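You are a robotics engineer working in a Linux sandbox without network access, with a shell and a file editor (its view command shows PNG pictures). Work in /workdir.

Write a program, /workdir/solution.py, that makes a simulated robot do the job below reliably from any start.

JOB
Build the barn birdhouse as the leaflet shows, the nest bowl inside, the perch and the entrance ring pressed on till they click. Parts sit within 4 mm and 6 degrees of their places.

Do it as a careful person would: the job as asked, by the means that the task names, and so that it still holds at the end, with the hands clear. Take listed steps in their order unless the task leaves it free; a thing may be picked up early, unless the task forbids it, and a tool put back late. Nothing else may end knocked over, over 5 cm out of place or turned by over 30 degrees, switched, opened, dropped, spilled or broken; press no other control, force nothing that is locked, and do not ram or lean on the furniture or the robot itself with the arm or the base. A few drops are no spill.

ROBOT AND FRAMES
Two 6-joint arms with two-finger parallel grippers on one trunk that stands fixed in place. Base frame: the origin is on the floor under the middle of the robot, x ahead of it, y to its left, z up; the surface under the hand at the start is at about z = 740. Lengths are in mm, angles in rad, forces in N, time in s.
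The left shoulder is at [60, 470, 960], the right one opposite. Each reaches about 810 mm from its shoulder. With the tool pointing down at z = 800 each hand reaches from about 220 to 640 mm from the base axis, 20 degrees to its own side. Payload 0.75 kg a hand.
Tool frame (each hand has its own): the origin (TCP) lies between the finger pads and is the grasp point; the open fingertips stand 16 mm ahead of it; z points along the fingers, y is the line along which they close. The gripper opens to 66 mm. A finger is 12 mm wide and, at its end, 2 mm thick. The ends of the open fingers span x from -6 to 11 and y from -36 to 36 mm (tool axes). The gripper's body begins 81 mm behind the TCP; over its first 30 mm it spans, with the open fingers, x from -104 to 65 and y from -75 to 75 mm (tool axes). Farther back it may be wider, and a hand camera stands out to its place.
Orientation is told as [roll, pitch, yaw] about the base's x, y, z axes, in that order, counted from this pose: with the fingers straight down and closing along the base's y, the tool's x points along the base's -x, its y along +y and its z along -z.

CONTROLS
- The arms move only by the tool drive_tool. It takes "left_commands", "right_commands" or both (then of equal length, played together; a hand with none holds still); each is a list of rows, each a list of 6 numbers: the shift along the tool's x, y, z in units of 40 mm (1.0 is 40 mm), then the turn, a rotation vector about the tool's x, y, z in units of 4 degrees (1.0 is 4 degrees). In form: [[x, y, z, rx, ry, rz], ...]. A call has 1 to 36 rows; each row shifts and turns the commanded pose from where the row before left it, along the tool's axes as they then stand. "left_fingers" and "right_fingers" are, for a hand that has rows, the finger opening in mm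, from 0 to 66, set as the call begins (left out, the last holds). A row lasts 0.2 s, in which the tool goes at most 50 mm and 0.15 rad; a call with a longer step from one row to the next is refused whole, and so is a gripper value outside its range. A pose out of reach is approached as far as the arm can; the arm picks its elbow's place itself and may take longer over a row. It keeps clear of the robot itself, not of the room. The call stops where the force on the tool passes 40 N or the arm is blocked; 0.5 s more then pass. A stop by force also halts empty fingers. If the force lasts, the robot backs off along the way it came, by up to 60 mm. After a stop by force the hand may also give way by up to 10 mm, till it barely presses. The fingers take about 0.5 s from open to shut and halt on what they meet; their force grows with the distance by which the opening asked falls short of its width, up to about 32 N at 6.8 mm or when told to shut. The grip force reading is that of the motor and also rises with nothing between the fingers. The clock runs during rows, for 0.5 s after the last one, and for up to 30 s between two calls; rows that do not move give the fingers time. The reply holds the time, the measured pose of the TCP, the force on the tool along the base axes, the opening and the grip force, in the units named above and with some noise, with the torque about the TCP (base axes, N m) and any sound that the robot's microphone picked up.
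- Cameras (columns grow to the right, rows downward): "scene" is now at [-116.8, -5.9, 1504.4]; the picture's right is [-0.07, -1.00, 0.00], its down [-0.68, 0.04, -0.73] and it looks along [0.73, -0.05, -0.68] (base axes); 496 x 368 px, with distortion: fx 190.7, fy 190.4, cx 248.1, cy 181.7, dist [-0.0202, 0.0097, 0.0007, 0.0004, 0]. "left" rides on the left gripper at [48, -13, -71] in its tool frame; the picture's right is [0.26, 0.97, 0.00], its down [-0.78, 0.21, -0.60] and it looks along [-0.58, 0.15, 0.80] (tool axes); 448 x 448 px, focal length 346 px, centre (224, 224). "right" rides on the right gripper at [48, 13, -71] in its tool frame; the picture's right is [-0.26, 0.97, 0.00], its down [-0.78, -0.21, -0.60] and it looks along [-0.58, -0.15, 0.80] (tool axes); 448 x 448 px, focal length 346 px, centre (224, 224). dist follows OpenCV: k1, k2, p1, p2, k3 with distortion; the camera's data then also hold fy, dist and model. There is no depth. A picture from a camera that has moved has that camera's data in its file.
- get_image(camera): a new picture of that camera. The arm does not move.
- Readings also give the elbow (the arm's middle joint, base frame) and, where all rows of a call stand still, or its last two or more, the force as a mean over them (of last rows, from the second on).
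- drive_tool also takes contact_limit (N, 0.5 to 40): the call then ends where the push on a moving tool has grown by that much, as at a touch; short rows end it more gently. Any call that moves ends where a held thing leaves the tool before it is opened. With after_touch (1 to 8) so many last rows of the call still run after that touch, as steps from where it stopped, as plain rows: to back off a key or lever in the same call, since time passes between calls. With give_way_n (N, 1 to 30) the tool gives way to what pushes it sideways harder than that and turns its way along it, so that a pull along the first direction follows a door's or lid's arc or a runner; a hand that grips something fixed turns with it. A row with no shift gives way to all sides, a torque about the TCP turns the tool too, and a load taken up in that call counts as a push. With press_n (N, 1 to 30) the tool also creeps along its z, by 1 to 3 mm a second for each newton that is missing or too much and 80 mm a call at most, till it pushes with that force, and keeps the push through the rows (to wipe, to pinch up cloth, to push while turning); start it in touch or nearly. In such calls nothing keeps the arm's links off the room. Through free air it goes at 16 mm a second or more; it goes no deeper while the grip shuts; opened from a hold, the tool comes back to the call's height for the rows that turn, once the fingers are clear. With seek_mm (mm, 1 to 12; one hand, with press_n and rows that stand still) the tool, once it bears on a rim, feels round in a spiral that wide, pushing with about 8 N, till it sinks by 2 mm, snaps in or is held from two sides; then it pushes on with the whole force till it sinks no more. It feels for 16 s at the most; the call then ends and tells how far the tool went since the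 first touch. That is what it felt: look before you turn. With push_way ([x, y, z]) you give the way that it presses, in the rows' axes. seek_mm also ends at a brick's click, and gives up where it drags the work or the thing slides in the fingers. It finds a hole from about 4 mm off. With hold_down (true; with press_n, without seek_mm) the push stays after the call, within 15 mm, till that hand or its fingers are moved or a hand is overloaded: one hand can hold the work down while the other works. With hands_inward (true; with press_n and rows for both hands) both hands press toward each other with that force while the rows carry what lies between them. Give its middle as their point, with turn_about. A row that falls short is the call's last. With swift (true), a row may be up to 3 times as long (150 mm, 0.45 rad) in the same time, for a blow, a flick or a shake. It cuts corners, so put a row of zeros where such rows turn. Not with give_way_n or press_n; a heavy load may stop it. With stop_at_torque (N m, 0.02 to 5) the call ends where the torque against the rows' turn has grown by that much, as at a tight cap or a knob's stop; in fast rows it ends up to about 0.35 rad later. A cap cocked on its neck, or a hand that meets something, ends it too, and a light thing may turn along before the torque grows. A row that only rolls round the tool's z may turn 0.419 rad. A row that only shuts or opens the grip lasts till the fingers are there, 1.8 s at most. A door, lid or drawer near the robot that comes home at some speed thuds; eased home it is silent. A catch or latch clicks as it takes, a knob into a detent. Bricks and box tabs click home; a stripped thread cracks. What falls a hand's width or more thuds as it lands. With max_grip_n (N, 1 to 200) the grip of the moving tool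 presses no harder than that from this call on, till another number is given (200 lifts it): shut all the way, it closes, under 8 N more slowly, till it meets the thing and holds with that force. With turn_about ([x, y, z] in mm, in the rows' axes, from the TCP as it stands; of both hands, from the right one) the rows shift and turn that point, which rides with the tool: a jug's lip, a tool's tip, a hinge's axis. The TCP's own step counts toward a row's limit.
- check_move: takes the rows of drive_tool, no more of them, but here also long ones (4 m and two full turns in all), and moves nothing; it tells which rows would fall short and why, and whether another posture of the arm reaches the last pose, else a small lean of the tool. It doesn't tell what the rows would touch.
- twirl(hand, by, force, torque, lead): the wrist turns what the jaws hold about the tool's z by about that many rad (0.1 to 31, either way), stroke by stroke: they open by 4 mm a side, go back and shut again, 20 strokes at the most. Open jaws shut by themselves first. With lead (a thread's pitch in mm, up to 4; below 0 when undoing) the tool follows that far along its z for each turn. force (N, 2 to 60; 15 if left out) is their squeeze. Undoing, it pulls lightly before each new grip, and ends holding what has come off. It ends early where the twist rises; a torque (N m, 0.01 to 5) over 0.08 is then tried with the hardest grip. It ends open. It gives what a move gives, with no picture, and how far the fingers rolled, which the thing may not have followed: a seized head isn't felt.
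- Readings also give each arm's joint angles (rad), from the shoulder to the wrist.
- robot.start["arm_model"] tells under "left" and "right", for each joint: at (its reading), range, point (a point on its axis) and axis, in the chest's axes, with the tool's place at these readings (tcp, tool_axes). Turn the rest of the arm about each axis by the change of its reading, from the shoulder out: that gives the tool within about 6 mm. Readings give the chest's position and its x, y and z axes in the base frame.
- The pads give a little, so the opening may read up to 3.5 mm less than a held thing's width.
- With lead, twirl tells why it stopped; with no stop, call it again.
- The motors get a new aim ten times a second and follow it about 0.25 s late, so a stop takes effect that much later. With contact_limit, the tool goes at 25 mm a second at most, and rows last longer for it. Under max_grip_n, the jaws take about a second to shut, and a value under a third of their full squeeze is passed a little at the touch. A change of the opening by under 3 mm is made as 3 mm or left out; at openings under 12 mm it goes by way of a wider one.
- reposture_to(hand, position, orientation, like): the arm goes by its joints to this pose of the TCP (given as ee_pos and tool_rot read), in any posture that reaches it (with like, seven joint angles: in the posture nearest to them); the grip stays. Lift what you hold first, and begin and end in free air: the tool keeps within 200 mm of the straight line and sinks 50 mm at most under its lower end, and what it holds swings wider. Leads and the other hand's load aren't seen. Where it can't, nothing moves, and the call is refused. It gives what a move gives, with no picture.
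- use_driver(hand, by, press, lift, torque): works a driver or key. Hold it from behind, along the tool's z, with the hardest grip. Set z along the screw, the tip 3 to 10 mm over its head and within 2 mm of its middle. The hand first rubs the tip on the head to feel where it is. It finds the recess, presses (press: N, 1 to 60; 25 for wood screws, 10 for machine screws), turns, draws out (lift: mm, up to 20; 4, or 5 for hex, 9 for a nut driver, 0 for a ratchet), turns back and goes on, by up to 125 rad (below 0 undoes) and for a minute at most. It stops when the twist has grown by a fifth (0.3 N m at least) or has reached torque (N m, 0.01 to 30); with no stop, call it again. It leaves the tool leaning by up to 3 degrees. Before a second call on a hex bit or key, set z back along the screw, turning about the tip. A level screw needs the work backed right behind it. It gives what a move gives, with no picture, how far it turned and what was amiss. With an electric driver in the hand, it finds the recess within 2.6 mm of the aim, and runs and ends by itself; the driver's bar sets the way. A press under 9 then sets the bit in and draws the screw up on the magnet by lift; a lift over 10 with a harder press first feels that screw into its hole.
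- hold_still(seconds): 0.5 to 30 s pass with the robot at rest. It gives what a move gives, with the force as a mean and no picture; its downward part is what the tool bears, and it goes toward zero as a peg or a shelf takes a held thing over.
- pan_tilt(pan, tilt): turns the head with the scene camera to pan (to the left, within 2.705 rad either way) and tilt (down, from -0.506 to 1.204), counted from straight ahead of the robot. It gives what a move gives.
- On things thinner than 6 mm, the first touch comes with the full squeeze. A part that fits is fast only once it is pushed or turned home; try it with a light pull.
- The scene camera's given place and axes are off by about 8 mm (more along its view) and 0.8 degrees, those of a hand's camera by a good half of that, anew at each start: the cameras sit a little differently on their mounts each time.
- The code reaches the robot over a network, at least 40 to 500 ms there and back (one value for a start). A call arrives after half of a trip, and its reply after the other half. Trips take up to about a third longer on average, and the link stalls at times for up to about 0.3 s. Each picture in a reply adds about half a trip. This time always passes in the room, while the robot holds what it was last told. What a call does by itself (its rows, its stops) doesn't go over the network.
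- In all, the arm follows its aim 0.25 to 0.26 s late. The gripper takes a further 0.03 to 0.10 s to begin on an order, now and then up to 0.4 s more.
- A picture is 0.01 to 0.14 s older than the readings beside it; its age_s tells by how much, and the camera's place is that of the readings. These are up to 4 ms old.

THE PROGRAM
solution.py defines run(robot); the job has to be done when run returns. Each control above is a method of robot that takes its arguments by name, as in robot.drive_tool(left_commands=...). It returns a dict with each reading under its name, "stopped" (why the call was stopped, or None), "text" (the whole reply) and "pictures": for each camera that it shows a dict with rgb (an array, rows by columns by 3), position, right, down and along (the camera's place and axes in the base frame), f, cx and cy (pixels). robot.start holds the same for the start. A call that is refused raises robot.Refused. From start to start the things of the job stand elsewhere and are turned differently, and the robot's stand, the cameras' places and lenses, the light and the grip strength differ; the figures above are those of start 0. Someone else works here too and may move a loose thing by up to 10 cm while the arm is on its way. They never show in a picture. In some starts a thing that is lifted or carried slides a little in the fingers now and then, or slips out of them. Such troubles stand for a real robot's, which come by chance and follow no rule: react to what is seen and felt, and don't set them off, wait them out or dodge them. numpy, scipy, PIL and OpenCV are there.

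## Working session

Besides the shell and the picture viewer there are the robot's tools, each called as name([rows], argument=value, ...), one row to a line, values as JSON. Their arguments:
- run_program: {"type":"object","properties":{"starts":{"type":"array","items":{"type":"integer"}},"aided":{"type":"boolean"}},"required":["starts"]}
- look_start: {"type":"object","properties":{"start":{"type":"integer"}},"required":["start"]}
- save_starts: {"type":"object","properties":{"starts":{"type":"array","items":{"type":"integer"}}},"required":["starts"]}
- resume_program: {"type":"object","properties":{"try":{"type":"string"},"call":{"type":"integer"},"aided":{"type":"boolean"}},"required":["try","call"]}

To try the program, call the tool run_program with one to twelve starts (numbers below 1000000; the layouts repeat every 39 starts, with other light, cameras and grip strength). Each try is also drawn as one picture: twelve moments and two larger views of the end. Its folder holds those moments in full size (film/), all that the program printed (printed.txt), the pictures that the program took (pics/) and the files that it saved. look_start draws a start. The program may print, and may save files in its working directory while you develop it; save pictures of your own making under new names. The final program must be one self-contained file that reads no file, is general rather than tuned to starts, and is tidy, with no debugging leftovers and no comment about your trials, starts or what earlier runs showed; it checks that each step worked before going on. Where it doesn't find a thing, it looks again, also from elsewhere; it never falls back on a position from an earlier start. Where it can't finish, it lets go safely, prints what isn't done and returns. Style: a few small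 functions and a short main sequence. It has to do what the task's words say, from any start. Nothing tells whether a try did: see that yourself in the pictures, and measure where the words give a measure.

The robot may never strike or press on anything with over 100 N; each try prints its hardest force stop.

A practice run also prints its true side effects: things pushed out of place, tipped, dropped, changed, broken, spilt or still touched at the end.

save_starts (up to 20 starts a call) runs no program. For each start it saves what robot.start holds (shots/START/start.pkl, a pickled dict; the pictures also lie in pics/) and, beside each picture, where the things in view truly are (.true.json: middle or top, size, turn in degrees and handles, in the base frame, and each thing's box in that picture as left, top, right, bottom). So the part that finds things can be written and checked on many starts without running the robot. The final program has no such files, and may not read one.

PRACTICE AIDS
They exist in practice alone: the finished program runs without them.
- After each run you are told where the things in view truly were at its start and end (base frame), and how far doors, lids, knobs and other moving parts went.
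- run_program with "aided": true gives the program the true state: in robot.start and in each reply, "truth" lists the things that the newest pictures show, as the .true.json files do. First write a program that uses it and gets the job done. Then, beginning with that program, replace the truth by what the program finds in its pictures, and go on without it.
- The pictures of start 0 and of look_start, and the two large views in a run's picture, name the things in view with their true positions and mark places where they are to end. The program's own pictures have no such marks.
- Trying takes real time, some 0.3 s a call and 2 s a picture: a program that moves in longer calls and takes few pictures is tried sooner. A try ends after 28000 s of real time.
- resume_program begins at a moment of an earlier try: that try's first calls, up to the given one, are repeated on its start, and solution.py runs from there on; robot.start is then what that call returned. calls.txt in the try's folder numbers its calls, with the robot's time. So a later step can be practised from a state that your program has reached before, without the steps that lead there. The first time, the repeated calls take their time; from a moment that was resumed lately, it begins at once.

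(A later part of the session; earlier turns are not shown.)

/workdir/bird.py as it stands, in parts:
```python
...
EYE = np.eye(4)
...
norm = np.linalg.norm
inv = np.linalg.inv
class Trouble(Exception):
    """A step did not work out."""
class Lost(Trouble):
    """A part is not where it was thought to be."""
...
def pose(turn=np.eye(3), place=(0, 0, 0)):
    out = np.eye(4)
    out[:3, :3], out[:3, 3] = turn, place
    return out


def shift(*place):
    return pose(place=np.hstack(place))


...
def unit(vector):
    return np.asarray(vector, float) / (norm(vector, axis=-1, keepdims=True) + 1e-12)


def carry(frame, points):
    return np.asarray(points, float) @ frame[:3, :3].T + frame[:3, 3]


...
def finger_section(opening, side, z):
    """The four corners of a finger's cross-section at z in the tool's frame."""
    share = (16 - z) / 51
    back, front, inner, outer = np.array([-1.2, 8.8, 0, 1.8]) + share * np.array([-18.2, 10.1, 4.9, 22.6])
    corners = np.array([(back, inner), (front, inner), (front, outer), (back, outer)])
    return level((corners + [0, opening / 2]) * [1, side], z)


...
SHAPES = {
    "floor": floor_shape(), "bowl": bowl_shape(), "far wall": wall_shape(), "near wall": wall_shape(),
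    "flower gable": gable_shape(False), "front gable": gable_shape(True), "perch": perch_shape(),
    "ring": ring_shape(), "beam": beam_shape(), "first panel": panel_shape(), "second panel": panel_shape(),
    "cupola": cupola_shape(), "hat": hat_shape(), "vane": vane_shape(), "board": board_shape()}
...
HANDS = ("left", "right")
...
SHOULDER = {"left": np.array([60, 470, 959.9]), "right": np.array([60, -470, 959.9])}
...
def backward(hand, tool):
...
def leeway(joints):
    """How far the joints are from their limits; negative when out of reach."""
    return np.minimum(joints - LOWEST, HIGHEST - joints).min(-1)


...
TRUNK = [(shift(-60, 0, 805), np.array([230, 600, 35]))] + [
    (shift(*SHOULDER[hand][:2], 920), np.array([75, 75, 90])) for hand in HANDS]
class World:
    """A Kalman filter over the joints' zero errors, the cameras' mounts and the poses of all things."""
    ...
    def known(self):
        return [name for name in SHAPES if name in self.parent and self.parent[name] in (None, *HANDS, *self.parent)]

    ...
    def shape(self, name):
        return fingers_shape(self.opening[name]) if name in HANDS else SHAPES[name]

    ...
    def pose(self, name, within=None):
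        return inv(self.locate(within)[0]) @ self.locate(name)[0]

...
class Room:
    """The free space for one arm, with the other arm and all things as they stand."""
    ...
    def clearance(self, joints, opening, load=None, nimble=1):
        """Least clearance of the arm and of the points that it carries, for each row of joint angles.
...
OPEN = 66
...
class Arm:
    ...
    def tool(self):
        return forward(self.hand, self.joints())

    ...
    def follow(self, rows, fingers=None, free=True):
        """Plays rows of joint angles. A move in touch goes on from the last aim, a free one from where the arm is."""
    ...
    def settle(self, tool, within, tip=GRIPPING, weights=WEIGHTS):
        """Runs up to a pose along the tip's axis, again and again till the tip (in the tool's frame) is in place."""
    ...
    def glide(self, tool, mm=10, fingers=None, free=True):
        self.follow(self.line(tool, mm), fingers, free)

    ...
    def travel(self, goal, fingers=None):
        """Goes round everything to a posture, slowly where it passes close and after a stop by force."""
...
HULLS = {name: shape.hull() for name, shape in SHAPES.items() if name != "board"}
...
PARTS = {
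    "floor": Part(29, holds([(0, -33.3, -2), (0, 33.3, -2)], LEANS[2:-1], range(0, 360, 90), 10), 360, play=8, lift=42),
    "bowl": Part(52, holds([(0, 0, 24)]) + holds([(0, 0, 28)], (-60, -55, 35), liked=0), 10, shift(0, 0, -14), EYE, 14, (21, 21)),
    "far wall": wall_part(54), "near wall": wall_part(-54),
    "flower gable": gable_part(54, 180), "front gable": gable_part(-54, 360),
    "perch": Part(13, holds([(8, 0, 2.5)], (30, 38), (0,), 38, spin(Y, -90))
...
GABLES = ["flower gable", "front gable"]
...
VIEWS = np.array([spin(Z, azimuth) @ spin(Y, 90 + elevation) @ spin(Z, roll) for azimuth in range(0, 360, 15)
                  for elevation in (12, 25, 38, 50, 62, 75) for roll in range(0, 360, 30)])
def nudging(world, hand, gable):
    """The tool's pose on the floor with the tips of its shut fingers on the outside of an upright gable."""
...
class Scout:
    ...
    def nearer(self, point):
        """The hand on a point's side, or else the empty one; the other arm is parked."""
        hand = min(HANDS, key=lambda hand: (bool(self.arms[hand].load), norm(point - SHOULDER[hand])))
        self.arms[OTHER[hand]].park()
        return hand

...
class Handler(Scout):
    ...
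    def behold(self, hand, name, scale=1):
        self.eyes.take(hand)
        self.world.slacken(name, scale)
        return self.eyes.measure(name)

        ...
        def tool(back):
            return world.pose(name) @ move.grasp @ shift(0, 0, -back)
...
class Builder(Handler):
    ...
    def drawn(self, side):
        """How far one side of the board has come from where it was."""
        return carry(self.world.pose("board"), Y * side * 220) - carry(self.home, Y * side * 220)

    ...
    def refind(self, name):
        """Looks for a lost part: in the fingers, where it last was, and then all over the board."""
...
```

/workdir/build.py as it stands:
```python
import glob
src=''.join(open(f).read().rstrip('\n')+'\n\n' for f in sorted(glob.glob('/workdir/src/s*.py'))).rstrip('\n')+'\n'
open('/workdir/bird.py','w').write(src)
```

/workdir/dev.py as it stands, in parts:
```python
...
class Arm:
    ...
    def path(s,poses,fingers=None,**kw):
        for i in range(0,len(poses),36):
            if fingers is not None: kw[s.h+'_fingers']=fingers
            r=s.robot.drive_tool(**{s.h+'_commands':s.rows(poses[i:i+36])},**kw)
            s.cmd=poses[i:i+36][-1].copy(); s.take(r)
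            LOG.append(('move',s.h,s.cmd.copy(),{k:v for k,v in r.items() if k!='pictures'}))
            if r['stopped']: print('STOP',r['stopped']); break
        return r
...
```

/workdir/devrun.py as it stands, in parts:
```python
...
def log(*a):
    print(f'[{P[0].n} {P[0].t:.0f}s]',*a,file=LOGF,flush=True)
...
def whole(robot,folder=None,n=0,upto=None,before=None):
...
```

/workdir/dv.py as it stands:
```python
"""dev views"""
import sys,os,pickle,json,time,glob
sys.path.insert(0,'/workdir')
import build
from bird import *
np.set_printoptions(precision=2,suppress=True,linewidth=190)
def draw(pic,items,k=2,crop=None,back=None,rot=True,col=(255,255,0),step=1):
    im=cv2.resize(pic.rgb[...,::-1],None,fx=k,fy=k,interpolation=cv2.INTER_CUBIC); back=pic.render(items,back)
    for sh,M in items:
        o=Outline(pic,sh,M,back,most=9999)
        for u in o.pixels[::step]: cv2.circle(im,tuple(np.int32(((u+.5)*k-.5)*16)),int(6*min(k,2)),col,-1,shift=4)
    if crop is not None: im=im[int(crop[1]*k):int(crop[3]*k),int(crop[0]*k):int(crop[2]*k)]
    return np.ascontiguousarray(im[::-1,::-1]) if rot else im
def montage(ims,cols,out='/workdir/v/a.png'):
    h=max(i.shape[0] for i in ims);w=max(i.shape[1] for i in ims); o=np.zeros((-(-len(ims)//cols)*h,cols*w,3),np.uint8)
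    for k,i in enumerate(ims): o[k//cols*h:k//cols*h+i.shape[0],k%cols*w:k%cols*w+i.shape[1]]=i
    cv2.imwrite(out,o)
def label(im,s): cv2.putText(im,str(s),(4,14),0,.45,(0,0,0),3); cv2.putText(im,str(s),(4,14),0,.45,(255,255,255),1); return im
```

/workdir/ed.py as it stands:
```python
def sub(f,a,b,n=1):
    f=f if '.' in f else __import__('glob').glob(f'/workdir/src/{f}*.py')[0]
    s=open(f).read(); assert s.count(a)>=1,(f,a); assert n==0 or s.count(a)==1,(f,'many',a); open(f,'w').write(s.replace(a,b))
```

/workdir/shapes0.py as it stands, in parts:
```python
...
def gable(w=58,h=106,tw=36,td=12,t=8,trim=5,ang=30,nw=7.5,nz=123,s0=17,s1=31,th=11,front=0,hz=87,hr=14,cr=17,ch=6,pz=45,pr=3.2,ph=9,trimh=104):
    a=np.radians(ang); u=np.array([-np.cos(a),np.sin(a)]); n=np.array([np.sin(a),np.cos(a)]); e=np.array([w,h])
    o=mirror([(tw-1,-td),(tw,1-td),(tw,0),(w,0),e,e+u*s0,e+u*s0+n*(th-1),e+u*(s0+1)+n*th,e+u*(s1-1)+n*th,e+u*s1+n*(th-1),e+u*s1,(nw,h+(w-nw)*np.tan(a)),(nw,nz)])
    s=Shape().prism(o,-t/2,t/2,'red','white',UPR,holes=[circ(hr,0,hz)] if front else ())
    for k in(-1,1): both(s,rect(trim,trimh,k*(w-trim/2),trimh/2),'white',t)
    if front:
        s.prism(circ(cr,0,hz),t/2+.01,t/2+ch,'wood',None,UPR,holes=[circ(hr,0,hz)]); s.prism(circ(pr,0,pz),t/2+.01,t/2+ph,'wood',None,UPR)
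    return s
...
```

```bash
cd /workdir && cat src/s6_arm.py devrun.py
```

```text
# ---------------------------------------------------------------- moving an arm

PARK = {"left": np.array([-.25, -.45, 1.95, 0, 1.45, 0]), "right": np.array([.25, -.45, 1.95, 0, 1.45, 0])}
DRAG = np.array([2.5, 16.8, 6.6, 2.3, 3.6, 2.6]) / 1000
LADEN = np.array([0, -.03, -.005, 0, 0, 0])
ROW_UNITS = np.repeat([40, np.radians(4)], 3)
OPEN = 66
GRIPPING, WEIGHTS = shift(PAD) @ spin(X, 180), np.array([1, 1, .3, 18, 18, 18])


def read_pose(reply, hand):
    turn = Rotation.from_euler("xyz", reply[hand + "_tool_rot"]).as_matrix()
    return pose(turn @ DOWN, reply[hand + "_ee_pos"])


def rows_between(first, second, mm):
    """Joint rows from the first posture (left out) to the second, about mm apart."""
    count = 1 + int(np.abs((second - first) * LEVERS.clip(300)).max() / mm)
    return np.linspace(first, second, count + 1)[1:]


def route(room, start, goal, opening, load=None, margin=22):
    """Postures joined by straight joint moves that keep clear of everything, the wider the better."""
    ends = np.minimum(room.clearance([start, goal], opening, load) - 2, margin)

    def toll(first, second):
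        rows, total = rows_between(first, second, 18), 0
        need = [end + .1 * norm((rows - joints) * LEVERS, axis=1) for end, joints in zip(ends, (start, goal))]
        need = np.minimum(np.minimum(*need), margin)
        for k in range(min(3, len(rows)))[::-1]:
            clear = room.clearance(rows[k::3], opening, load)
            if (clear < need[k::3]).any():
                return np.inf
            total += (np.maximum(22 - clear, 0) ** 2).sum() * .2
        return total

    def raised(joints):
        tool = forward(room.hand, joints)
        ways = [Z * 60, Z * 140, Z * 50 - tool[:3, 2] * 50, Z * 110 - tool[:3, 2] * 90, -tool[:3, 2] * 70]
        ways += [Z * 25 + way * 35 for way in (X, -X, Y, -Y)] * bool(room.clearance(joints, opening, load) < 12)
        return [*backward(room.hand, [shift(way) @ tool for way in ways]), joints - [0, .15, 0, 0, 0, 0],
                joints - [0, .4, -.15, 0, 0, 0]]

    rng = np.random.default_rng(0)
    vias = raised(start) + raised(goal) + [PARK[room.hand]]
    vias += [start + (goal - start) * rng.uniform(0, 1, 6) + rng.normal([0, -.3, .1, 0, 0, 0], .25) for _ in range(30)]
    vias = [via for via in vias if leeway(via) > 0 and room.clearance(via, opening, load)[0] > 8]
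    nodes = np.array([start, goal] + vias)
    length = norm((nodes[:, None] - nodes) * LEVERS, axis=2) + 40
    queue, done = [(0, 0, [0], True)], set()
    while queue:
        bound, cost, way, checked = heapq.heappop(queue)
        if way[-1] in done or bound == np.inf:
            continue
        if not checked:
            extra = toll(*nodes[way[-2:]])
            heapq.heappush(queue, (bound + extra, cost + extra, way, True))
        elif way[-1] == 1:
            return nodes[way]
        else:
            done.add(way[-1])
            for node, total in enumerate(cost + length[way[-1]]):
                heapq.heappush(queue, (total + length[node, 1] - 40, total, way + [node], False))
    if margin > 8:
        return route(room, start, goal, opening, load, margin - 8)
    raise Trouble(f"the {room.hand} arm finds no free way")


def level_route(world, room, goal, opening, load):
    """Postures that carry the heavy floor on low and level, round things rather than over them; else any route."""
    hand, held, things = room.hand, world.pose("floor", room.hand), world.obstacles(["floor"], ground=False)

    def toll(rows):
        tools, clear = forward(hand, rows), room.clearance(rows, opening, load)
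        shadow = (load @ tools[:, :3, :3].transpose(0, 2, 1) + tools[:, None, :3, 3]) * [1, 1, 0] + Z * (BOARD + 9)
        beside = distances(shadow, things).min(1)
        return 1 + np.maximum(22 - beside, 0) ** 2 / 60 + np.maximum(22 - clear, 0) ** 3 / 40

    spots = np.array([shift(x, y, 0) for x in range(-80, 241, 20) for y in range(-240, 241, 20)])
    frames = spots[:, None] @ forward(hand, goal) @ held @ np.array([spin(Z, yaw) for yaw in range(0, 360, 12)])
    joints = backward(hand, frames.reshape(-1, 4, 4) @ inv(held))
    joints = joints[(leeway(joints) > .02) & (joints[:, 1] < max(1.06, goal[1], world.joints(hand)[1]) + .02)]
    joints = np.vstack([world.joints(hand), goal, joints])
    frames, tolls = forward(hand, joints) @ held, np.concatenate([toll(rows) for rows in np.array_split(joints, 60)])
    tree = KDTree(np.c_[frames[:, :2, 3], frames[:, :2, 0] * 90, joints * 25])
    steps = tree.sparse_distance_matrix(tree, 38, output_type="coo_matrix")
    steps.data = (steps.data + 1) * tolls[steps.col]
    onward, way = dijkstra(steps.tocsr(), indices=1, return_predecessors=True)[1], [0]
    while onward[way[-1]] >= 0:
        way.append(onward[way[-1]])
    log('level route', way[-1], tolls[way].round(), to_twist(frames[1] @ inv(frames[0]))[5])
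    if way[-1] != 1 or tolls[way].max() > max(70, *tolls[:2]):
        return route(room, joints[0], goal, opening, load)
    return np.vstack([joints[0], (joints[way[:-1]] + joints[way[1:]]) / 2, goal])


class Arm:
    """Drives one arm in true joint angles, making up for the friction in its soft joints."""

    def __init__(self, robot, world, hand):
        self.robot, self.world, self.hand = robot, world, hand
        self.sag, self.drag, self.sense = np.array([0, -.004, -.001, 0, 0, 0]), DRAG, np.zeros(6)
        self.command, self.load, self.heard = read_pose(robot.start, hand), None, ""
        self.note(robot.start)
        self.aim = self.joints()

    def joints(self):
        return self.world.joints(self.hand)

    def tool(self):
        return forward(self.hand, self.joints())

    def note(self, reply):
        for hand in HANDS:
            self.world.read[hand] = backward(hand, read_pose(reply, hand))
            self.world.opening[hand] = reply[hand + "_gripper_width"]
        self.reply = reply

    def send(self, commands, fingers=None):
        """Plays rows of commanded joint angles."""
        zero = self.joints() - self.world.read[self.hand]
        poses, rows = [self.command], []
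        for target in forward(self.hand, np.atleast_2d(commands) - zero):
            mm, degrees = gap(poses[-1], target)
            for left in range(1 + int(max(mm / 46, degrees / 8.2)), 0, -1):
                rows.append(np.rint(to_twist(inv(poses[-1]) @ target) / left / ROW_UNITS * 400) / 400)
                poses.append(poses[-1] @ to_pose(rows[-1] * ROW_UNITS))
        grip = {} if fingers is None else {self.hand + "_fingers": float(fingers)}
        for first in range(0, len(rows), 36):
            chunk = np.array(rows[first:first + 36]).tolist()
            self.note(self.robot.drive_tool(**{self.hand + "_commands": chunk}, **grip))
            self.heard += str(self.reply.get("heard", ""))
            self.command = poses[first + len(chunk)]
            if self.reply["stopped"]:
                self.command, self.aim = read_pose(self.reply, self.hand), self.joints()
                self.sense = np.zeros(6)
                raise Trouble(f"the {self.hand} arm was stopped")
            if "out of reach" in self.reply["text"]:
                self.command, self.aim = read_pose(self.reply, self.hand), self.joints()
                raise Trouble(f"the {self.hand} arm fell short")

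    def lead(self, joints):
        """The command that takes the joints on to these angles, across their dead bands."""
        moving = np.abs(joints - self.aim) * LEVERS > .2
        self.sense, self.aim = np.where(moving, [np.sign(joints - self.aim), joints], [self.sense, self.aim])
        return joints + self.sag + self.sense * self.drag

    def learn(self, goal):
        """Corrects sag and drag by where the joints came to rest after a free move."""
        short = np.clip(goal - self.joints(), -.02, .02)
        self.sag = self.sag + short * [.35, .6, .4, .35, .35, .3]
        self.drag = np.clip(self.drag + np.clip(short * self.sense, -.004, .004) * .1, DRAG * .4, DRAG * 1.7)

    def follow(self, rows, fingers=None, free=True):
        """Plays rows of joint angles. A move in touch goes on from the last aim, a free one from where the arm is."""
        if free:
            self.aim, self.sense = self.joints(), np.zeros(6)
        commands = [self.lead(joints) for joints in rows]
        self.send(commands + commands[-1:], fingers)
        if free:
            self.learn(rows[-1])

    def supple(self, tools, tip, weights, resting=True):
        """Joint rows for tool poses with the sticky shoulder at rest or easing in; the others keep the tip on its way."""
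        rows = backward(self.hand, tools)
        easing = (self.aim[1] - rows[0, 1]) * np.maximum(1 - np.arange(len(rows)) / 7, 0)
        slope = weights[:, None] * (adjoint(inv(tools[-1] @ tip)) @ screws(self.hand, rows[-1]))
        way = np.insert(-np.linalg.lstsq(np.delete(slope, 1, 1), slope[:, 1], rcond=None)[0], 1, 1)
        give = .04 / np.abs(way).max()
        return rows + np.outer(np.clip(self.joints()[1] - rows[:, 1] if resting else easing, -give, give), way)

    def settle(self, tool, within, tip=GRIPPING, weights=WEIGHTS):
        """Runs up to a pose along the tip's axis, again and again till the tip (in the tool's frame) is in place."""
        def miss(joints):
            return to_twist(inv(tool @ tip) @ forward(self.hand, joints) @ tip)
        tools = np.array([tool @ tip @ shift(0, 0, back) @ inv(tip) for back in (4, 4, 2, 0)])
        for turn, limit in enumerate(within * np.linspace(1, 1.8, 7)):
            rows = self.supple(tools, tip, weights)
            resting = norm(miss(rows[-1]) * weights) < limit * .6 and abs(rows[-1, 1] - self.joints()[1]) < .0003
            self.follow(rows if resting else backward(self.hand, tools[-1:]))
            log('      settle', int(resting), miss(self.joints()) * [1, 1, 1, 57, 57, 57], round(1000 * (self.joints() - backward(self.hand, tool))[1], 1))
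            left = miss(self.joints())
            if norm(left * weights) < limit * (resting or within > .7) or turn and norm(left[:3]) > 7:
                return

    def line(self, tool, mm):
        distance, degrees = gap(self.tool(), tool)
        count = 1 + int(max(distance, degrees * 3) / mm)
        rows = backward(self.hand, [between(self.tool(), tool, (k + 1) / count) for k in range(count)])
        if leeway(rows).min() < -.07 or np.abs(np.diff(np.r_[[self.joints()], rows], axis=0)).max() > .6:
            raise Trouble(f"the {self.hand} arm can't go straight there")
        return rows

    def glide(self, tool, mm=10, fingers=None, free=True):
        self.follow(self.line(tool, mm), fingers, free)

    def haul(self, way):
        """Draws what the hand grips along a way, leading the soft arm by as much as it takes."""
        start, lead = self.tool(), np.zeros(3)
        for _ in range(9):
            miss = start[:3, 3] + way - self.tool()[:3, 3]
            log('      haul', miss, lead, self.reply[self.hand + '_ft_force'])
            if miss @ unit(way) < 4:
                return
            leads = np.linspace(lead, lead + unit(miss) * min(norm(miss), 16), 6)[1:]
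            self.follow(backward(self.hand, [shift(lead) @ start for lead in leads]), free=False)
            lead = leads[-1]

    def carried(self):
        return carry(self.world.pose(self.load, self.hand), HULLS[self.load]) if self.load else None

    def travel(self, goal, fingers=None):
        """Goes round everything to a posture, slowly where it passes close and after a stop by force."""
        if leeway(goal) < -.06:
            raise Trouble(f"the {self.hand} arm does not reach that far")
        bulk = max(self.world.opening[self.hand], fingers or 0), self.carried()
        for pace in np.array([1, .5, .3]) * {None: 19, "floor": 10}.get(self.load, 14):
            room = Room(self.world, self.hand, [self.load])
            way = level_route(self.world, room, goal, *bulk) if self.load == "floor" else route(room, self.joints(), goal, *bulk)
            rows = np.vstack([rows_between(a, b, pace * np.clip(min(a[2], b[2]), .4, 1)) for a, b in zip(way, way[1:])])
            rows = rows[(room.clearance(rows, *bulk) < 22) | (np.arange(len(rows))[::-1] % 2 == 0)]
            braking = [rows[-2] * (1 - share) + rows[-1] * share for share in (.65, .9, 1)] if len(rows) > 1 else rows
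            with contextlib.suppress(Trouble):
                return self.follow(np.vstack([rows[:-1], braking]), fingers)
            if self.load and self.world.opening[self.hand] < 3:
                raise Lost(self.load)
        raise Trouble(f"the {self.hand} arm is held up")

    def park(self):
        if norm((self.joints() - PARK[self.hand]) * LEVERS) > 40:
            self.travel(PARK[self.hand])

    def grip(self, opening):
        """Sets the fingers, again if that is stopped. Gives the width that they reach."""
        self.heard = ""
        for _ in range(3):
            self.aim, self.sense = self.joints(), np.zeros(6)
            with contextlib.suppress(Trouble):
                self.send([self.aim + self.sag] * 4, opening)
                break
        return self.world.opening[self.hand]

    def let_go(self, opening):
        self.sag, self.load = self.unladen if self.load else self.sag, None
        self.grip(opening)
        self.glide(self.tool() @ shift(0, 0, -BACK_OFF), 7)


HULLS = {name: shape.hull() for name, shape in SHAPES.items() if name != "board"}
"""dev wrapper: logging, overlays, checkpoints"""
import sys,os,pickle,time,copy,traceback
sys.path.insert(0,'/workdir')
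import bird, cv2; cv2.setNumThreads(1)
from bird import *
del run
np.set_printoptions(precision=2,suppress=True,linewidth=190)
class Proxy:
    def __init__(s,robot,n=0): s._r=robot; s.n=n; s.start=robot.start; s.Refused=robot.Refused; s.t=0; s.last=None
    def __getattr__(s,k):
        f=getattr(s._r,k)
        def call(**kw):
            s.n+=1; r=f(**kw); s.t=r.get('time',s.t); s.last=r
            if r.get('stopped') or r.get('heard') or 'out of reach' in r.get('text',''): log('  !!',k,r.get('stopped'),r.get('heard'),r['text'][:260].replace('\n',' | '))
            if k!='get_image':
                h='left' if 'left_commands' in kw or kw.get('hand')=='left' else 'right'
                print(s.n,f'{s.t:.1f}',k,h,len(kw.get(h+'_commands',[])),np.round(r[h+'_ee_pos'],1),'F',np.round(r[h+'_ft_force'],0),'w',r[h+'_gripper_width'],'q',np.round(backward(h,read_pose(r,h)),3).tolist(),file=CALLF,flush=True)
            return r
        return call
P=[None]; SH=[0]
def log(*a):
    print(f'[{P[0].n} {P[0].t:.0f}s]',*a,file=LOGF,flush=True)
bird.log=log
def snap(world):
    w=copy.copy(world); w.state=world.state.copy(); w.cover=world.cover.astype(np.float64).copy()
    for k in ('parent','base','read','opening'): setattr(w,k,dict(getattr(world,k)))
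    w.blocked=list(getattr(world,"blocked",[]))
    return w
_take=Eyes.take
def take(s,camera):
    _take(s,camera); SH[0]=P[0].n
    s.rec=dict(n=P[0].n,data=P[0].last['pictures'][camera],camera=camera,cast=s.cast[camera].copy(),before=snap(s.world),fits=[],truth=P[0].last.get('truth'),mount=s.mount)
    dump(s)
def dump(s):
    s.rec['after']=snap(s.world); pickle.dump(s.rec,open(f'look_{s.rec["n"]:04d}.pkl','wb'))
Eyes.take=take
_measure=Eyes.measure
def measure(s,name,*a,**k):
    s.last=None; p0=s.world.pose(name,s.eye) if name in s.world.parent else None
    ok=_measure(s,name,*a,**k); f=s.last
    if f is not None:
        g=gap(p0,f.frame)
        log(f'    {s.eye[0]} {name}: {"ok" if ok else "NO"} q{f.quality:.2f} f{f.fill:.2f} n{f.count} s{f.surprise:.1f} d{g[0]:.1f}/{g[1]:.1f}'+(f' x{-s.scale}' if s.scale else ''))
        s.rec['fits'].append((name,f.frame,ok,f.quality)); dump(s)
    return ok
Eyes.measure=measure
_spot=Eyes.spot
def spot(s,name,*a,**k):
    t=time.time(); ok=_spot(s,name,*a,**k)
    if ok:
        F=s.world.pose(name); log(f'    {s.eye[0]} spot {name}: {F[:3,3].round(0)} yaw {np.degrees(np.arctan2(F[1,0],F[0,0])):.0f} ({time.time()-t:.1f}s)')
        s.rec['fits'].append((name,s.world.pose(name,s.eye),ok,0)); dump(s)
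    return ok
Eyes.spot=spot
def checkpoint(b,tag=''):
    r=b.robot; b.robot=b.eyes.robot=None
    for a in b.arms.values(): a.robot=None
    pickle.dump(b,open(f'ck_{r.n:04d}.pkl','wb')); attach(b,r); log('== checkpoint',tag)
def attach(b,r):
    b.robot=b.eyes.robot=r
    for a in b.arms.values(): a.robot=r
def begin(robot,n=0):
    global LOGF,CALLF
    CALLF=open('moves.txt','w'); LOGF=open('log.txt','w'); P[0]=Proxy(robot,n); return P[0]
def resume(robot,folder,n):
    r=begin(robot,n); b=pickle.load(open(f'/workdir/runs/{folder}/ck_{n:04d}.pkl','rb')); attach(b,r)
    for a in b.arms.values():
        if not hasattr(a,'sag'): a.sag=a.lags.mean(0); a.drag=DRAG; a.unladen=a.sag
    if not hasattr(b.world,"blocked"): b.world.blocked=[]
    if not hasattr(b,'places'): b.places={'floor':EYE,**{n:b.world.base[n] for n in b.world.known() if b.world.parent[n]=='floor'}}
    return b

def whole(robot,folder=None,n=0,upto=None,before=None):
    if folder: b=resume(robot,folder,n)
    else: b=Builder(begin(robot))
    try:
        if before: before(b)
        if not folder: b.survey(); checkpoint(b,'survey')
        for name in PARTS:
            if name in b.places and (name not in PINCHES or name in b.snapped): continue
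            b.mount(name); checkpoint(b,name)
            if name==upto: print('UPTO',name); return
        b.return_board()
        print('ALL DONE',b.review())
    except Exception as e: log(traceback.format_exc()); print('FAILED',repr(e))
    try: b.retire()
    except Exception as e: log(traceback.format_exc()); print('RETIRE FAILED',repr(e))

def dropping(robot,sets):
    """dev: lets parts fall after the lift, once each"""
    rng=np.random.default_rng(int(abs(robot.start['pictures']['left']['rgb'].astype(int).sum()))); todo=set(sets[rng.integers(len(sets))])
    fit=Builder.fit
    def fit2(s,name):
        if name in todo:
            todo.discard(name); arm=s.arms[s.move.hand]; way=unit((s.site()[:3,3]-arm.tool()[:3,3])*[1,1,0])*rng.uniform(0,50)*(name not in GABLES or .5)
            arm.glide(shift(0,0,rng.uniform(15,50))@arm.tool()); arm.glide(shift(way)@arm.tool()); arm.grip(PARTS[name].width+5); arm.grip(0)
            log('DROPPED',name); raise Lost(name)
        return fit(s,name)
    Builder.fit=fit2; print('drops',todo)
```

```bash
cd /workdir && python lk.py 041_start277 59 59@beam c=2; cat src/s4_kinematics.py | head -90; ls runs/041_start277/ck*
```

```text
# ---------------------------------------------------------------- the arms' kinematics

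HANDS = ("left", "right")
OTHER = dict(zip(HANDS, HANDS[::-1]))
SHOULDER = {"left": np.array([60, 470, 959.9]), "right": np.array([60, -470, 959.9])}
UPPER, FORE, HAND = 305.94, 300, 199.7
DOWN = np.diag([-1., 1, -1])
PAD = np.array([3.8, 0, 10])
# Joints: heading, upper arm from the vertical, elbow bend, forearm roll, wrist bend, tool roll.
LOWEST = np.array([-2, -1.2, .47, -2.95, .25, -2.95])
HIGHEST = np.array([2, 1.37, 2.5, 2.95, 2.1, 2.95])
LEVERS = np.array([500, 500, 350, 150, 200, 60])
# Spheres (x, y, z, radius) round the gripper's rail, its camera housings and the wrist.
BODY = np.array([(x, y, -88, 22) for x in (-12, 10) for y in (-62, -37, -12, 12, 37, 62)] + [
    (x, y, z, 22) for x, z in ((-103, -112), (-78, -121), (-48, -121)) for y in (-14, 14)] + [
    (52, -14, -78, 19), (52, 14, -78, 19), (30, 0, -90, 20), (-6, 0, -118, 36), (0, 0, -160, 37), (0, 0, -200, 38)], float)


def swivel(axis, angles):
    cross = np.cross(np.eye(3), axis)
    angles = np.asarray(angles)[..., None, None]
    return np.eye(3) + np.sin(angles) * cross + (1 - np.cos(angles)) * (cross @ cross)


def chain(hand, joints):
    """Orientations of the six links, and the places of elbow and wrist."""
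    links = list(itertools.accumulate(
        [swivel(axis, joints[..., k]) for k, axis in enumerate((Z, Y, Y, Z, Y, Z))], np.matmul))
    elbow = SHOULDER[hand] + links[1][..., 2] * UPPER
    return links, elbow, elbow + links[2][..., 2] * FORE


def forward(hand, joints):
    links, _, wrist = chain(hand, joints)
    tool = np.zeros(joints.shape[:-1] + (4, 4)) + EYE
    tool[..., :3, :3], tool[..., :3, 3] = links[5], wrist + links[5][..., 2] * HAND
    return tool


def backward(hand, tool):
    tool = np.asarray(tool)
    x, y, z = np.moveaxis(tool[..., :3, 3] - tool[..., :3, 2] * HAND - SHOULDER[hand], -1, 0)
    bend = np.arccos(np.clip((x * x + y * y + z * z - UPPER ** 2 - FORE ** 2) / (2 * UPPER * FORE), -1, 1))
    heading = np.arctan2(y, x)
    lift = np.arctan2(np.hypot(x, y), z) - np.arctan2(FORE * np.sin(bend), UPPER + FORE * np.cos(bend))
    rest = swivel(Y, -lift - bend) @ swivel(Z, -heading) @ tool[..., :3, :3]
    return np.stack([heading, lift, bend, np.arctan2(rest[..., 1, 2], rest[..., 0, 2]),
                     np.arccos(np.clip(rest[..., 2, 2], -1, 1)),
                     np.arctan2(rest[..., 2, 1], -rest[..., 2, 0])], -1)


def screws(hand, joints):
    """Motion of the tool (at the base frame's origin) for a small turn of each joint."""
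    links, elbow, wrist = chain(hand, joints)
    axes = np.array([link[:, k] for link, k in zip(links, (2, 1, 1, 2, 1, 2))])
    return np.c_[np.cross([SHOULDER[hand]] * 2 + [elbow] + [wrist] * 3, axes), axes].T


def leeway(joints):
    """How far the joints are from their limits; negative when out of reach."""
    return np.minimum(joints - LOWEST, HIGHEST - joints).min(-1)


def spheres(hand, joints, opening):
    """Centres and radii of spheres that cover an arm, for rows of joint angles."""
    cuts = np.array([finger_section(opening, side, z) for z in (16, 8, 0, -10, -22, -36, -52, -70) for side in (-1, 1)])
    fingers = np.vstack([*cuts, *(cuts[6:, ::2] + cuts[6:, 1::2]) / 2])
    links, elbow, wrist = chain(hand, joints)
    local = np.vstack([fingers, BODY[:, :3]]) + [0, 0, HAND]
    arm = [wrist + (elbow - wrist) * share for share in (.17, .35, .55, .77, 1)]
    centres = np.concatenate([wrist[:, None] + local @ links[5].transpose(0, 2, 1), np.stack(arm, 1)], 1)
    return centres, np.r_[np.where(fingers[:, 2] > 12, -2.5, 0), BODY[:, 3], 36, 38, 38, 38, 45]
runs/041_start277/ck_0059.pkl
runs/041_start277/ck_0080.pkl
runs/041_start277/ck_0105.pkl
runs/041_start277/ck_0139.pkl
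runs/041_start277/ck_0179.pkl
runs/041_start277/ck_0226.pkl
runs/041_start277/ck_0313.pkl
runs/041_start277/ck_0366.pkl
runs/041_start277/ck_0410.pkl
```

View /workdir/v/a.png

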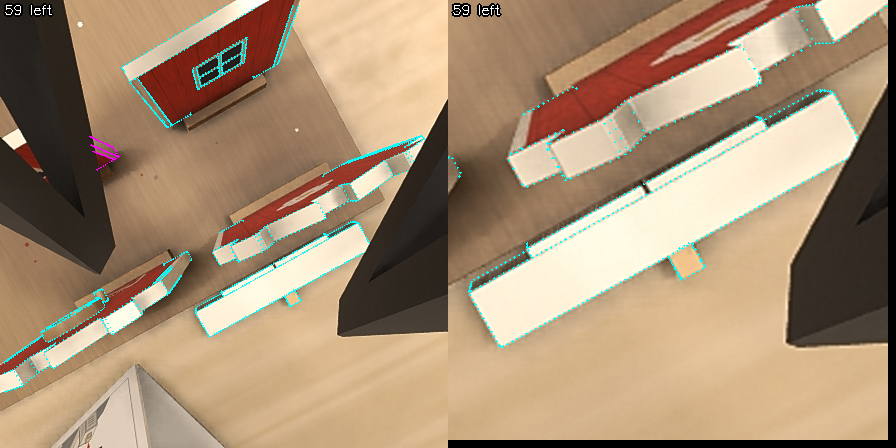

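```bash
cd /workdir && python - <<'E'
from ed import sub
sub('s8','''def nudging(world, hand, gable):
    """The tool's pose on the floor with the tips of its shut fingers on the outside of an upright gable."""
    inward = -unit(PARTS[gable].place[:3, 3])
    turns = VIEWS[VIEWS[:, :3, 2] @ inward > .65]
    tips = np.vstack([finger_section(0, side, 16) for side in (-1, 1)])
    foremost = tips[(inward @ turns[:, :3, :3] @ tips.T).argmax(1)]
    tools = shift(Z * 96 - X * 38 - inward * 58) @ turns @ np.array([shift(-tip) for tip in foremost])
    joints = backward(hand, world.pose("floor") @ np.stack([shift(-back * inward) @ tools for back in (0, 14, 40)], 1))
    clear = Room(world, hand).clearance(joints[:, 1], 0, nimble=3)
    value = np.minimum(np.minimum(leeway(joints).min(1) * 80, clear - 14), 12)
    if value.max() < 0:
        raise Trouble(f"there is no room to touch the {gable}")
    log('nudging', value.max())
    return tools[(value + tools[:, :3, 2] @ inward * 8 - np.abs(joints[:, 0, [3, 5]]).sum(1)).argmax()], inward
''','''def touching(world, hand, name, point, inward, frame=EYE):
    """The tool's pose with the tips of its shut fingers on a point of a part, all told in the given frame."""
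    turns = VIEWS[VIEWS[:, :3, 2] @ inward > .65]
    tips = np.vstack([finger_section(0, side, 16) for side in (-1, 1)])
    foremost = tips[(inward @ turns[:, :3, :3] @ tips.T).argmax(1)]
    tools = shift(point) @ turns @ np.array([shift(-tip) for tip in foremost])
    joints = backward(hand, frame @ np.stack([shift(-back * inward) @ tools for back in (0, 14, 40)], 1))
    clear = Room(world, hand).clearance(joints[:, 1], 0, nimble=3)
    value = np.minimum(np.minimum(leeway(joints).min(1) * 80, clear - 14), 12)
    if value.max() < 0:
        raise Trouble(f"there is no room to touch the {name}")
    log('touching', value.max())
    return tools[(value + tools[:, :3, 2] @ inward * 8 - np.abs(joints[:, 0, [3, 5]]).sum(1)).argmax()]
''')
sub('sa','''        for hand, name in zip(HANDS, GABLES):
            touches[hand] = nudging(world, hand, name)
''','''        for hand, name, inward in zip(HANDS, GABLES, (-Y, Y)):
            touches[hand] = touching(world, hand, name, Z * 96 - X * 38 - inward * 58, inward, world.pose("floor")), inward
''')
sub('sa','''    def drag(self, hand, grasp, way):''','''    def behind(self, name):
        """How far behind the board's back edge a part lies."""
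        return carry(self.world.pose(name, "board"), HULLS[name])[:, 0].min() - 170

    def rake(self, name):
        """Slides the near end of a part that lies behind the board toward it, with a fingertip on its top."""
        hand, hull = self.nearer(self.world.pose(name)[:3, 3]), carry(self.world.pose(name), HULLS[name])
        arm, top = self.arms[hand], hull[hull[:, 2] > hull[:, 2].max() - 3]
        end = top[norm(top - top[norm(top - SHOULDER[hand], axis=1).argmin()], axis=1) < 32].mean(0)
        touch = inv(self.world.pose(name)) @ touching(self.world, hand, name, end, -Z)
        arm.travel(backward(hand, shift(Z * 40) @ self.world.pose(name) @ touch), OPEN)
        if not self.behold(hand, name):
            raise Lost(name)
        touch, way = self.world.pose(name) @ touch, -X * min(self.behind(name) - 15, 70)
        arm.glide(shift(Z * 8) @ touch, 7, 0)
        arm.settle(shift(Z * 8) @ touch, 2)
        stroke = [*np.linspace(Z * 4, -Z * 12, 5), *np.linspace(-Z * 12, way - Z * 12, 14)]
        arm.follow(backward(hand, [shift(step) @ touch for step in stroke]), free=False)
        log('raked', way, (arm.tool() - touch)[:3, 3])
        arm.glide(shift(Z * 40) @ arm.tool(), 7)
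        self.refind(name)

    def drag(self, hand, grasp, way):''')
sub('sa','''        helps = self.world.parent[name] == "board" and norm(self.drawn(side)) < 70
''','''        helps = (self.world.parent[name] == "board" or -5 < self.behind(name) < 75) and norm(self.drawn(side)) < 70
''')
sub('sa','''        if move.ease < -1.5:
            raise Trouble(f"the {name} is out of reach")
''','''        if move.ease < 1 and self.behind(name) > 25:
            self.rake(name)
            return self.refind(name)
        if move.ease < -1.5:
            raise Trouble(f"the {name} is out of reach")
''')
sub('sa','''        arm.glide(shift(Z * 40) @ arm.tool(), 7)
        self.refind(name)
''','''        arm.glide(shift(Z * 40) @ arm.tool(), 7)
''')
E
python build.py; cat > solution.py <<'E'
import sys; sys.path.insert(0,'/workdir')
from devrun import *
def run(robot):
    whole(robot,'041_start277',410)
E
```

```text
(no output)
```

resume_program(try="041_start277", call=410)

```text
start 277: the program ran to its end; ended at 923 s after 31 calls; force stops 0; side effects: none; picture: runs/042_start277/film.png
truly, at the start (base frame, mm): birdhouse floor middle [441.0, -48.0, 759.0], turned 2.0 degrees; nest bowl middle [547.0, -199.0, 763.0], turned 107.0 degrees; front gable middle [675.0, 110.0, 820.0], turned -90.0 degrees; flower gable middle [680.0, 255.0, 820.0], turned -90.0 degrees; window wall middle [580.0, 252.0, 804.0], turned -90.0 degrees; roof panel middle [680.0, -325.0, 783.0], turned -23.0 degrees; window wall middle [580.0, 108.0, 804.0], turned -90.0 degrees; roof panel middle [610.0, -325.0, 783.0], turned -23.0 degrees; ridge beam middle [740.0, 223.0, 747.0], turned 178.0 degrees; wooden cupola middle [444.0, 306.0, 763.0], turned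 -81.0 degrees; cupola roof middle [463.0, 136.0, 758.0], turned -26.0 degrees; rooster vane middle [525.0, -272.0, 772.0], turned -90.0 degrees; entrance ring middle [412.0, -270.0, 752.0], turned 12.0 degrees; wooden perch middle [431.0, -434.0, 752.0], turned -39.0 degrees; birdhouse project board middle [550.0, -70.0, 749.0], turned -90.0 degrees
truly, at the end (base frame, mm): birdhouse floor middle [439.0, 6.0, 759.0], turned 3.0 degrees; front gable middle [442.0, -43.0, 833.0], turned 3.0 degrees; flower gable middle [436.0, 69.0, 833.0], turned 3.0 degrees; window wall middle [492.0, 19.0, 817.0], turned -87.0 degrees; roof panel middle [678.0, -318.0, 783.0], turned -5.0 degrees; window wall middle [384.0, 13.0, 817.0], turned -87.0 degrees; roof panel middle [608.0, -320.0, 783.0], turned -5.0 degrees; ridge beam middle [742.0, 223.0, 747.0], turned -180.0 degrees; wooden cupola middle [425.0, 306.0, 763.0], turned -79.0 degrees; cupola roof middle [447.0, 136.0, 758.0], turned -25.0 degrees; rooster vane middle [522.0, -269.0, 772.0], turned -88.0 degrees; entrance ring middle [442.0, -48.0, 860.0], turned -177.0 degrees; wooden perch middle [443.0, -60.0, 818.0], turned 3.0 degrees
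beam: there is no room to touch the beam
beam: there is no room to touch the beam
beam: there is no room to touch the beam
beam: there is no room to touch the beam
beam: there is no room to touch the beam
beam: there is no room to touch the beam
FAILED Trouble('there is no room to touch the beam')
```

```bash
cd /workdir && ./ev.sh 042_start277 | head -30; sed -n 90,200p src/s4_kinematics.py; cat src/s5_world.py; grep -n "board \[\|board moved" runs/041_start277/log.txt
```

```text
[410 0s] plan beam right -15.3 z [ 0. 0.34 -0.94]
[410 0s] raising beam right -16.4 z [-0.01 -0. -1. ]
[410 0s] handle (np.float64(14.0), 2, 'left')
[416 855s] haul [-50. 0. 0.] [0. 0. 0.] [-0.1, 0.2, -0.2]
[417 856s] haul [-39. -2.01 -0.06] [-16. 0. 0.] [16.7, -2.9, -4.0]
[418 858s] haul [-25.07 -3.47 0. ] [-31.98 -0.82 -0.02] [17.5, -2.3, -4.5]
[419 860s] haul [-9.44 -3.03 -0.04] [-47.83 -3.02 -0.02] [16.7, -1.2, -4.4]
[420 862s] haul [-1.66 -2.86 -0.21] [-57.26 -6.05 -0.06] [17.1, 1.5, -3.9]
[420 862s] board moved [-47.92 2.91 0. ] 5.64290729206401
[424 870s] board [486.26 -65.24 746.46 0.14 -0.01 9.27]
[424 870s] plan beam right -15.3 z [ 0. 0.34 -0.94]
[424 870s] raising beam right -16.4 z [-0.01 -0. -1. ]
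[424 870s] TROUBLE there is no room to touch the beam
[424 870s] plan beam right -15.3 z [ 0. 0.34 -0.94]
[424 870s] raising beam right -16.4 z [-0.01 -0. -1. ]
[424 870s] TROUBLE there is no room to touch the beam
[424 870s] plan beam right -15.3 z [ 0. 0.34 -0.94]
[424 870s] raising beam right -16.4 z [-0.01 -0. -1. ]
[424 870s] TROUBLE there is no room to touch the beam
[424 870s] plan beam right -15.3 z [ 0. 0.34 -0.94]
[424 870s] raising beam right -16.4 z [-0.01 -0. -1. ]
[424 870s] TROUBLE there is no room to touch the beam
[424 870s] plan beam right -15.3 z [ 0. 0.34 -0.94]
[424 870s] raising beam right -16.4 z [-0.01 -0. -1. ]
[424 870s] TROUBLE there is no room to touch the beam
[424 870s] plan beam right -15.3 z [ 0. 0.34 -0.94]
[424 870s] raising beam right -16.4 z [-0.01 -0. -1. ]
[424 870s] TROUBLE there is no room to touch the beam
[424 870s] Traceback (most recent call last):
bird.Trouble: there is no room to touch the beam

# ---------------------------------------------------------------- what is where

JOINT_DOUBT = np.array([.015, .008, .01, .035, .03, .035])
TRUNK = [(shift(-60, 0, 805), np.array([230, 600, 35]))] + [
    (shift(*SHOULDER[hand][:2], 920), np.array([75, 75, 90])) for hand in HANDS]


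class World:
    """A Kalman filter over the joints' zero errors, the cameras' mounts and the poses of all things."""

    def __init__(self):
        names = [*HANDS, "left eye", "right eye", "scene eye", *SHAPES]
        self.slot = {name: slice(6 * i, 6 * i + 6) for i, name in enumerate(names)}
        self.state, self.cover = np.zeros(6 * len(names)), np.zeros((6 * len(names),) * 2)
        self.parent, self.base, self.read, self.opening, self.blocked = {}, {}, {}, {}, []
        for hand in HANDS:
            self.cover[self.slot[hand], self.slot[hand]] = np.diag(JOINT_DOUBT ** 2)

    def put(self, name, parent, frame, cover, twist=0):
        slot = self.slot[name]
        self.parent[name], self.base[name], self.state[slot] = parent, frame, twist
        self.cover[slot] = self.cover[:, slot] = 0
        self.cover[slot, slot] = cover

    def loosen(self, name, cover):
        self.cover[self.slot[name], self.slot[name]] += cover

    def slack(self, name):
        """How a thing may have slid: in the fingers, in its seat or on the board."""
        holder = self.parent[name]
        if holder in HANDS:
            move, cover = adjoint(self.pose(holder, name) @ shift(PAD)), spread((1, .2, 1), (1.5, 2, .6))
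        elif "wall" in name or "gable" in name or holder == "board" and name in RACKED:
            move, cover = adjoint(shift(0, 0, SHAPES[name].boxes[:, 0, 2].min() + 8)), spread(.3, (1, .4, .3))
        else:
            move = adjoint(pose(self.pose(name, holder)[:3, :3].T))
            cover = spread((.35, 1, .35), .6) if holder == "floor" else spread((1, 1, .1), (.1, .1, .8))
        return move @ cover @ move.T

    def slacken(self, name, scale=1):
        """Allows for a small slide since the last look; a mounted part stays near its seat."""
        if self.parent[name] == "floor":
            for values in (self.state, self.cover, self.cover.T):
                values[self.slot[name]] *= .8
        self.loosen(name, self.slack(name) * scale ** 2)

    def tried(self, tools):
        """Which of these tool poses are near one that was tried in vain."""
        misses = [norm((tools - vain)[..., :3, :] * [60, 60, 60, 1], axis=(-2, -1)) for vain in self.blocked]
        return np.min([np.full(tools.shape[:-2], np.inf), *misses], 0) < 22

    def forget(self, name):
        self.parent.pop(name, None)

    def known(self):
        return [name for name in SHAPES if name in self.parent and self.parent[name] in (None, *HANDS, *self.parent)]

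    def joints(self, hand):
        return self.read[hand] + self.state[self.slot[hand]]

    def shape(self, name):
        return fingers_shape(self.opening[name]) if name in HANDS else SHAPES[name]

    def locate(self, name):
        """The pose in the base frame, and how it moves with the state."""
        slope = np.zeros((6, len(self.state)))
        if name is None:
            return EYE, slope
        if name in HANDS:
            slope[:, self.slot[name]] = screws(name, self.joints(name))
            return forward(name, self.joints(name)), slope
        frame, slope = self.locate(self.parent[name])
        frame = frame @ self.base[name] @ to_pose(self.state[self.slot[name]])
        slope[:, self.slot[name]] = adjoint(frame)
        return frame, slope

    def pose(self, name, within=None):
        return inv(self.locate(within)[0]) @ self.locate(name)[0]

    def relate(self, name, within):
        (frame, slope), (outer, outer_slope) = self.locate(name), self.locate(within)
        return inv(outer) @ frame, adjoint(inv(frame)) @ (slope - outer_slope)

    def doubt(self, name, within):
        slope = self.relate(name, within)[1]
        return slope @ self.cover @ slope.T + spread(.12, .07)

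    def fuse(self, name, eye, fit):
        start = self.state.copy()
        for _ in range(3):
            frame, slope = self.relate(name, eye)
            miss = to_twist(inv(frame) @ fit.frame) + slope @ (self.state - start)
            gain = self.cover @ slope.T @ inv(np.eye(6) + fit.matrix @ self.doubt(name, eye))
            self.state = start + gain @ (fit.matrix @ miss + fit.vector)
        self.cover -= gain @ fit.matrix @ slope @ self.cover
        self.cover = (self.cover + self.cover.T) / 2

    def obstacles(self, ignore=(), ground=True):
        """Inverse poses and half sizes of all boxes, with or without the table and the board's top."""
        boxes = list(TRUNK)
        for name in self.known():
            if name not in ignore:
                frame = self.pose(name)
                boxes += [(frame @ shift(box.mean(0)), (box[1] - box[0]) / 2)
                          for box in SHAPES[name].boxes[2 * (name == "board" and not ground):]]
        return inv(np.array([frame for frame, _ in boxes])), np.array([half for _, half in boxes])


def distances(points, obstacles):
    """Distance of each point from the nearest box; negative inside."""
    frames, halves = obstacles
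    flat = points.reshape(-1, 3).astype(np.float32)
    out = np.inf
    for frame, half in zip(frames.astype(np.float32), halves.astype(np.float32)):
        beyond = np.abs(flat @ frame[:3, :3].T + frame[:3, 3]) - half
        outside = np.maximum(beyond, 0)
        inside = np.minimum(np.maximum(np.maximum(beyond[:, 0], beyond[:, 1]), beyond[:, 2]), 0)
        out = np.minimum(out, np.sqrt(np.einsum("ij,ij->i", outside, outside)) + inside)
    return out.reshape(points.shape[:-1])


class Room:
    """The free space for one arm, with the other arm and all things as they stand."""

    def __init__(self, world, hand, ignore=(), rival=None):
        self.hand, other = hand, OTHER[hand]
        self.obstacles = world.obstacles(ignore)
        centres, radii = spheres(other, np.array([world.joints(other) if rival is None else rival]), world.opening[other])
        self.rival = centres[0], np.maximum(radii, 5)

    def free(self, points):
        centres, radii = self.rival
        apart = cdist(points.reshape(-1, 3), centres)
        apart -= radii
        return np.minimum(distances(points, self.obstacles), apart.min(1).reshape(points.shape[:-1]))

    def clearance(self, joints, opening, load=None, nimble=1):
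        """Least clearance of the arm and of the points that it carries, for each row of joint angles.

        That of the fingers, which need less, counts nimble times."""
        joints = np.atleast_2d(joints)
        centres, radii = spheres(self.hand, joints, opening)
        if load is not None:
            tools = forward(self.hand, joints)
            centres = np.concatenate([centres, load @ tools[:, :3, :3].transpose(0, 2, 1) + tools[:, None, :3, 3]], 1)
            radii = np.r_[radii, np.zeros(len(load))]
        return ((self.free(centres) - radii) * np.where(radii > 0, 1, nimble)).min(1)
274:[189 422s] board moved [-48.95   2.1    0.  ] 5.609001842719361
284:[193 432s] board [524.11 -71.48 745.92   0.23  -0.08   3.1 ]
357:[235 521s] board moved [-25.62   2.48   0.  ] 3.024882229177275
368:[239 531s] board [510.87 -68.88 745.95   0.25  -0.06   5.14]
749:[421 873s] board moved [59.4  -4.34 -0.  ] -6.806563026374834
761:[425 883s] board [543.49 -71.64 746.48   0.14  -0.08   0.77]
```

```bash
cd /workdir && grep -n "home" src/*.py | grep -v '"""' ; python - <<'E'
from ed import sub
sub('s2','''    """The project board with its racks, the table under it, the leaflet behind it, and the wall and the cloth to its right."""''','''    """The project board with its racks, and the table under it."""''')
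sub('s2','''    steps = [[(near + 28 * k, -20 - half, 67 * k - 6), (400, half - 20, 67 * k + 61)]
             for k in range(4) for near, half in ((200, 230), (218, 310))]
    shape.boxes = np.r_[shape.boxes, steps, [[(-999, -999, -99), (999, -662, 999)], [(230, -999, -99), (999, -450, 80)]]]
    return shape
''','''    return shape
''')
sub('s5','''    (shift(*SHOULDER[hand][:2], 920), np.array([75, 75, 90])) for hand in HANDS]
''','''    (shift(*SHOULDER[hand][:2], 920), np.array([75, 75, 90])) for hand in HANDS]
# Round the board's first place: the leaflet behind it, and the wall and the cloth to its right.
SURROUNDS = np.array([[(near + 28 * k, -20 - half, 67 * k - 6), (400, half - 20, 67 * k + 61)]
                      for k in range(4) for near, half in ((200, 230), (218, 310))]
                     + [[(-999, -999, -99), (999, -662, 999)], [(230, -999, -99), (999, -450, 80)]])
''')
sub('s5','''        self.parent, self.base, self.read, self.opening, self.blocked = {}, {}, {}, {}, []
''','''        self.parent, self.base, self.read, self.opening, self.blocked, self.home = {}, {}, {}, {}, [], None
''')
sub('s5','''        boxes = list(TRUNK)
        for name in self.known():
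            if name not in ignore:
                frame = self.pose(name)
                boxes += [(frame @ shift(box.mean(0)), (box[1] - box[0]) / 2)
                          for box in SHAPES[name].boxes[2 * (name == "board" and not ground):]]
''','''        names = [name for name in self.known() if name not in ignore]
        groups = [(self.pose(name), SHAPES[name].boxes[2 * (name == "board" and not ground):]) for name in names]
        if "board" in names:
            groups.append((self.pose("board") if self.home is None else self.home, SURROUNDS))
        boxes = TRUNK + [(frame @ shift(box.mean(0)), (box[1] - box[0]) / 2) for frame, group in groups for box in group]
''')
sub('s9','self.robot, self.world, self.home = robot, World(), None','self.robot, self.world = robot, World()')
sub('s9','self.home = self.world.pose("board")','self.world.home = self.world.pose("board")')
sub('sa','carry(self.home, Y','carry(self.world.home, Y')
sub('sa','if self.home is not None','if self.world.home is not None')
sub('sa','-5 < self.behind(name) < 75','-5 < self.behind(name) < 55')
sub('sa','min(self.behind(name) - 15, 70)','min(self.behind(name) - 2, 70)')
E
sed -i 's/    if not hasattr(b.world,"blocked"): b.world.blocked=\[\]/&\n    if not hasattr(b.world,"home"): b.world.home=b.home/' devrun.py
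grep -n "World.home\|^from\|^import" dv.py devrun.py; echo "World.home=None" >> dv.py; python build.py
```

```text
src/s9_scout.py:13:        self.robot, self.world, self.home = robot, World(), None
src/s9_scout.py:144:        self.home = self.world.pose("board")
src/sa_build.py:471:        return carry(self.world.pose("board"), Y * side * 220) - carry(self.home, Y * side * 220)
src/sa_build.py:643:            if self.home is not None:
dv.py:2:import sys,os,pickle,json,time,glob
dv.py:4:import build
dv.py:5:from bird import *
devrun.py:2:import sys,os,pickle,time,copy,traceback
devrun.py:4:import bird, cv2; cv2.setNumThreads(1)
devrun.py:5:from bird import *
```

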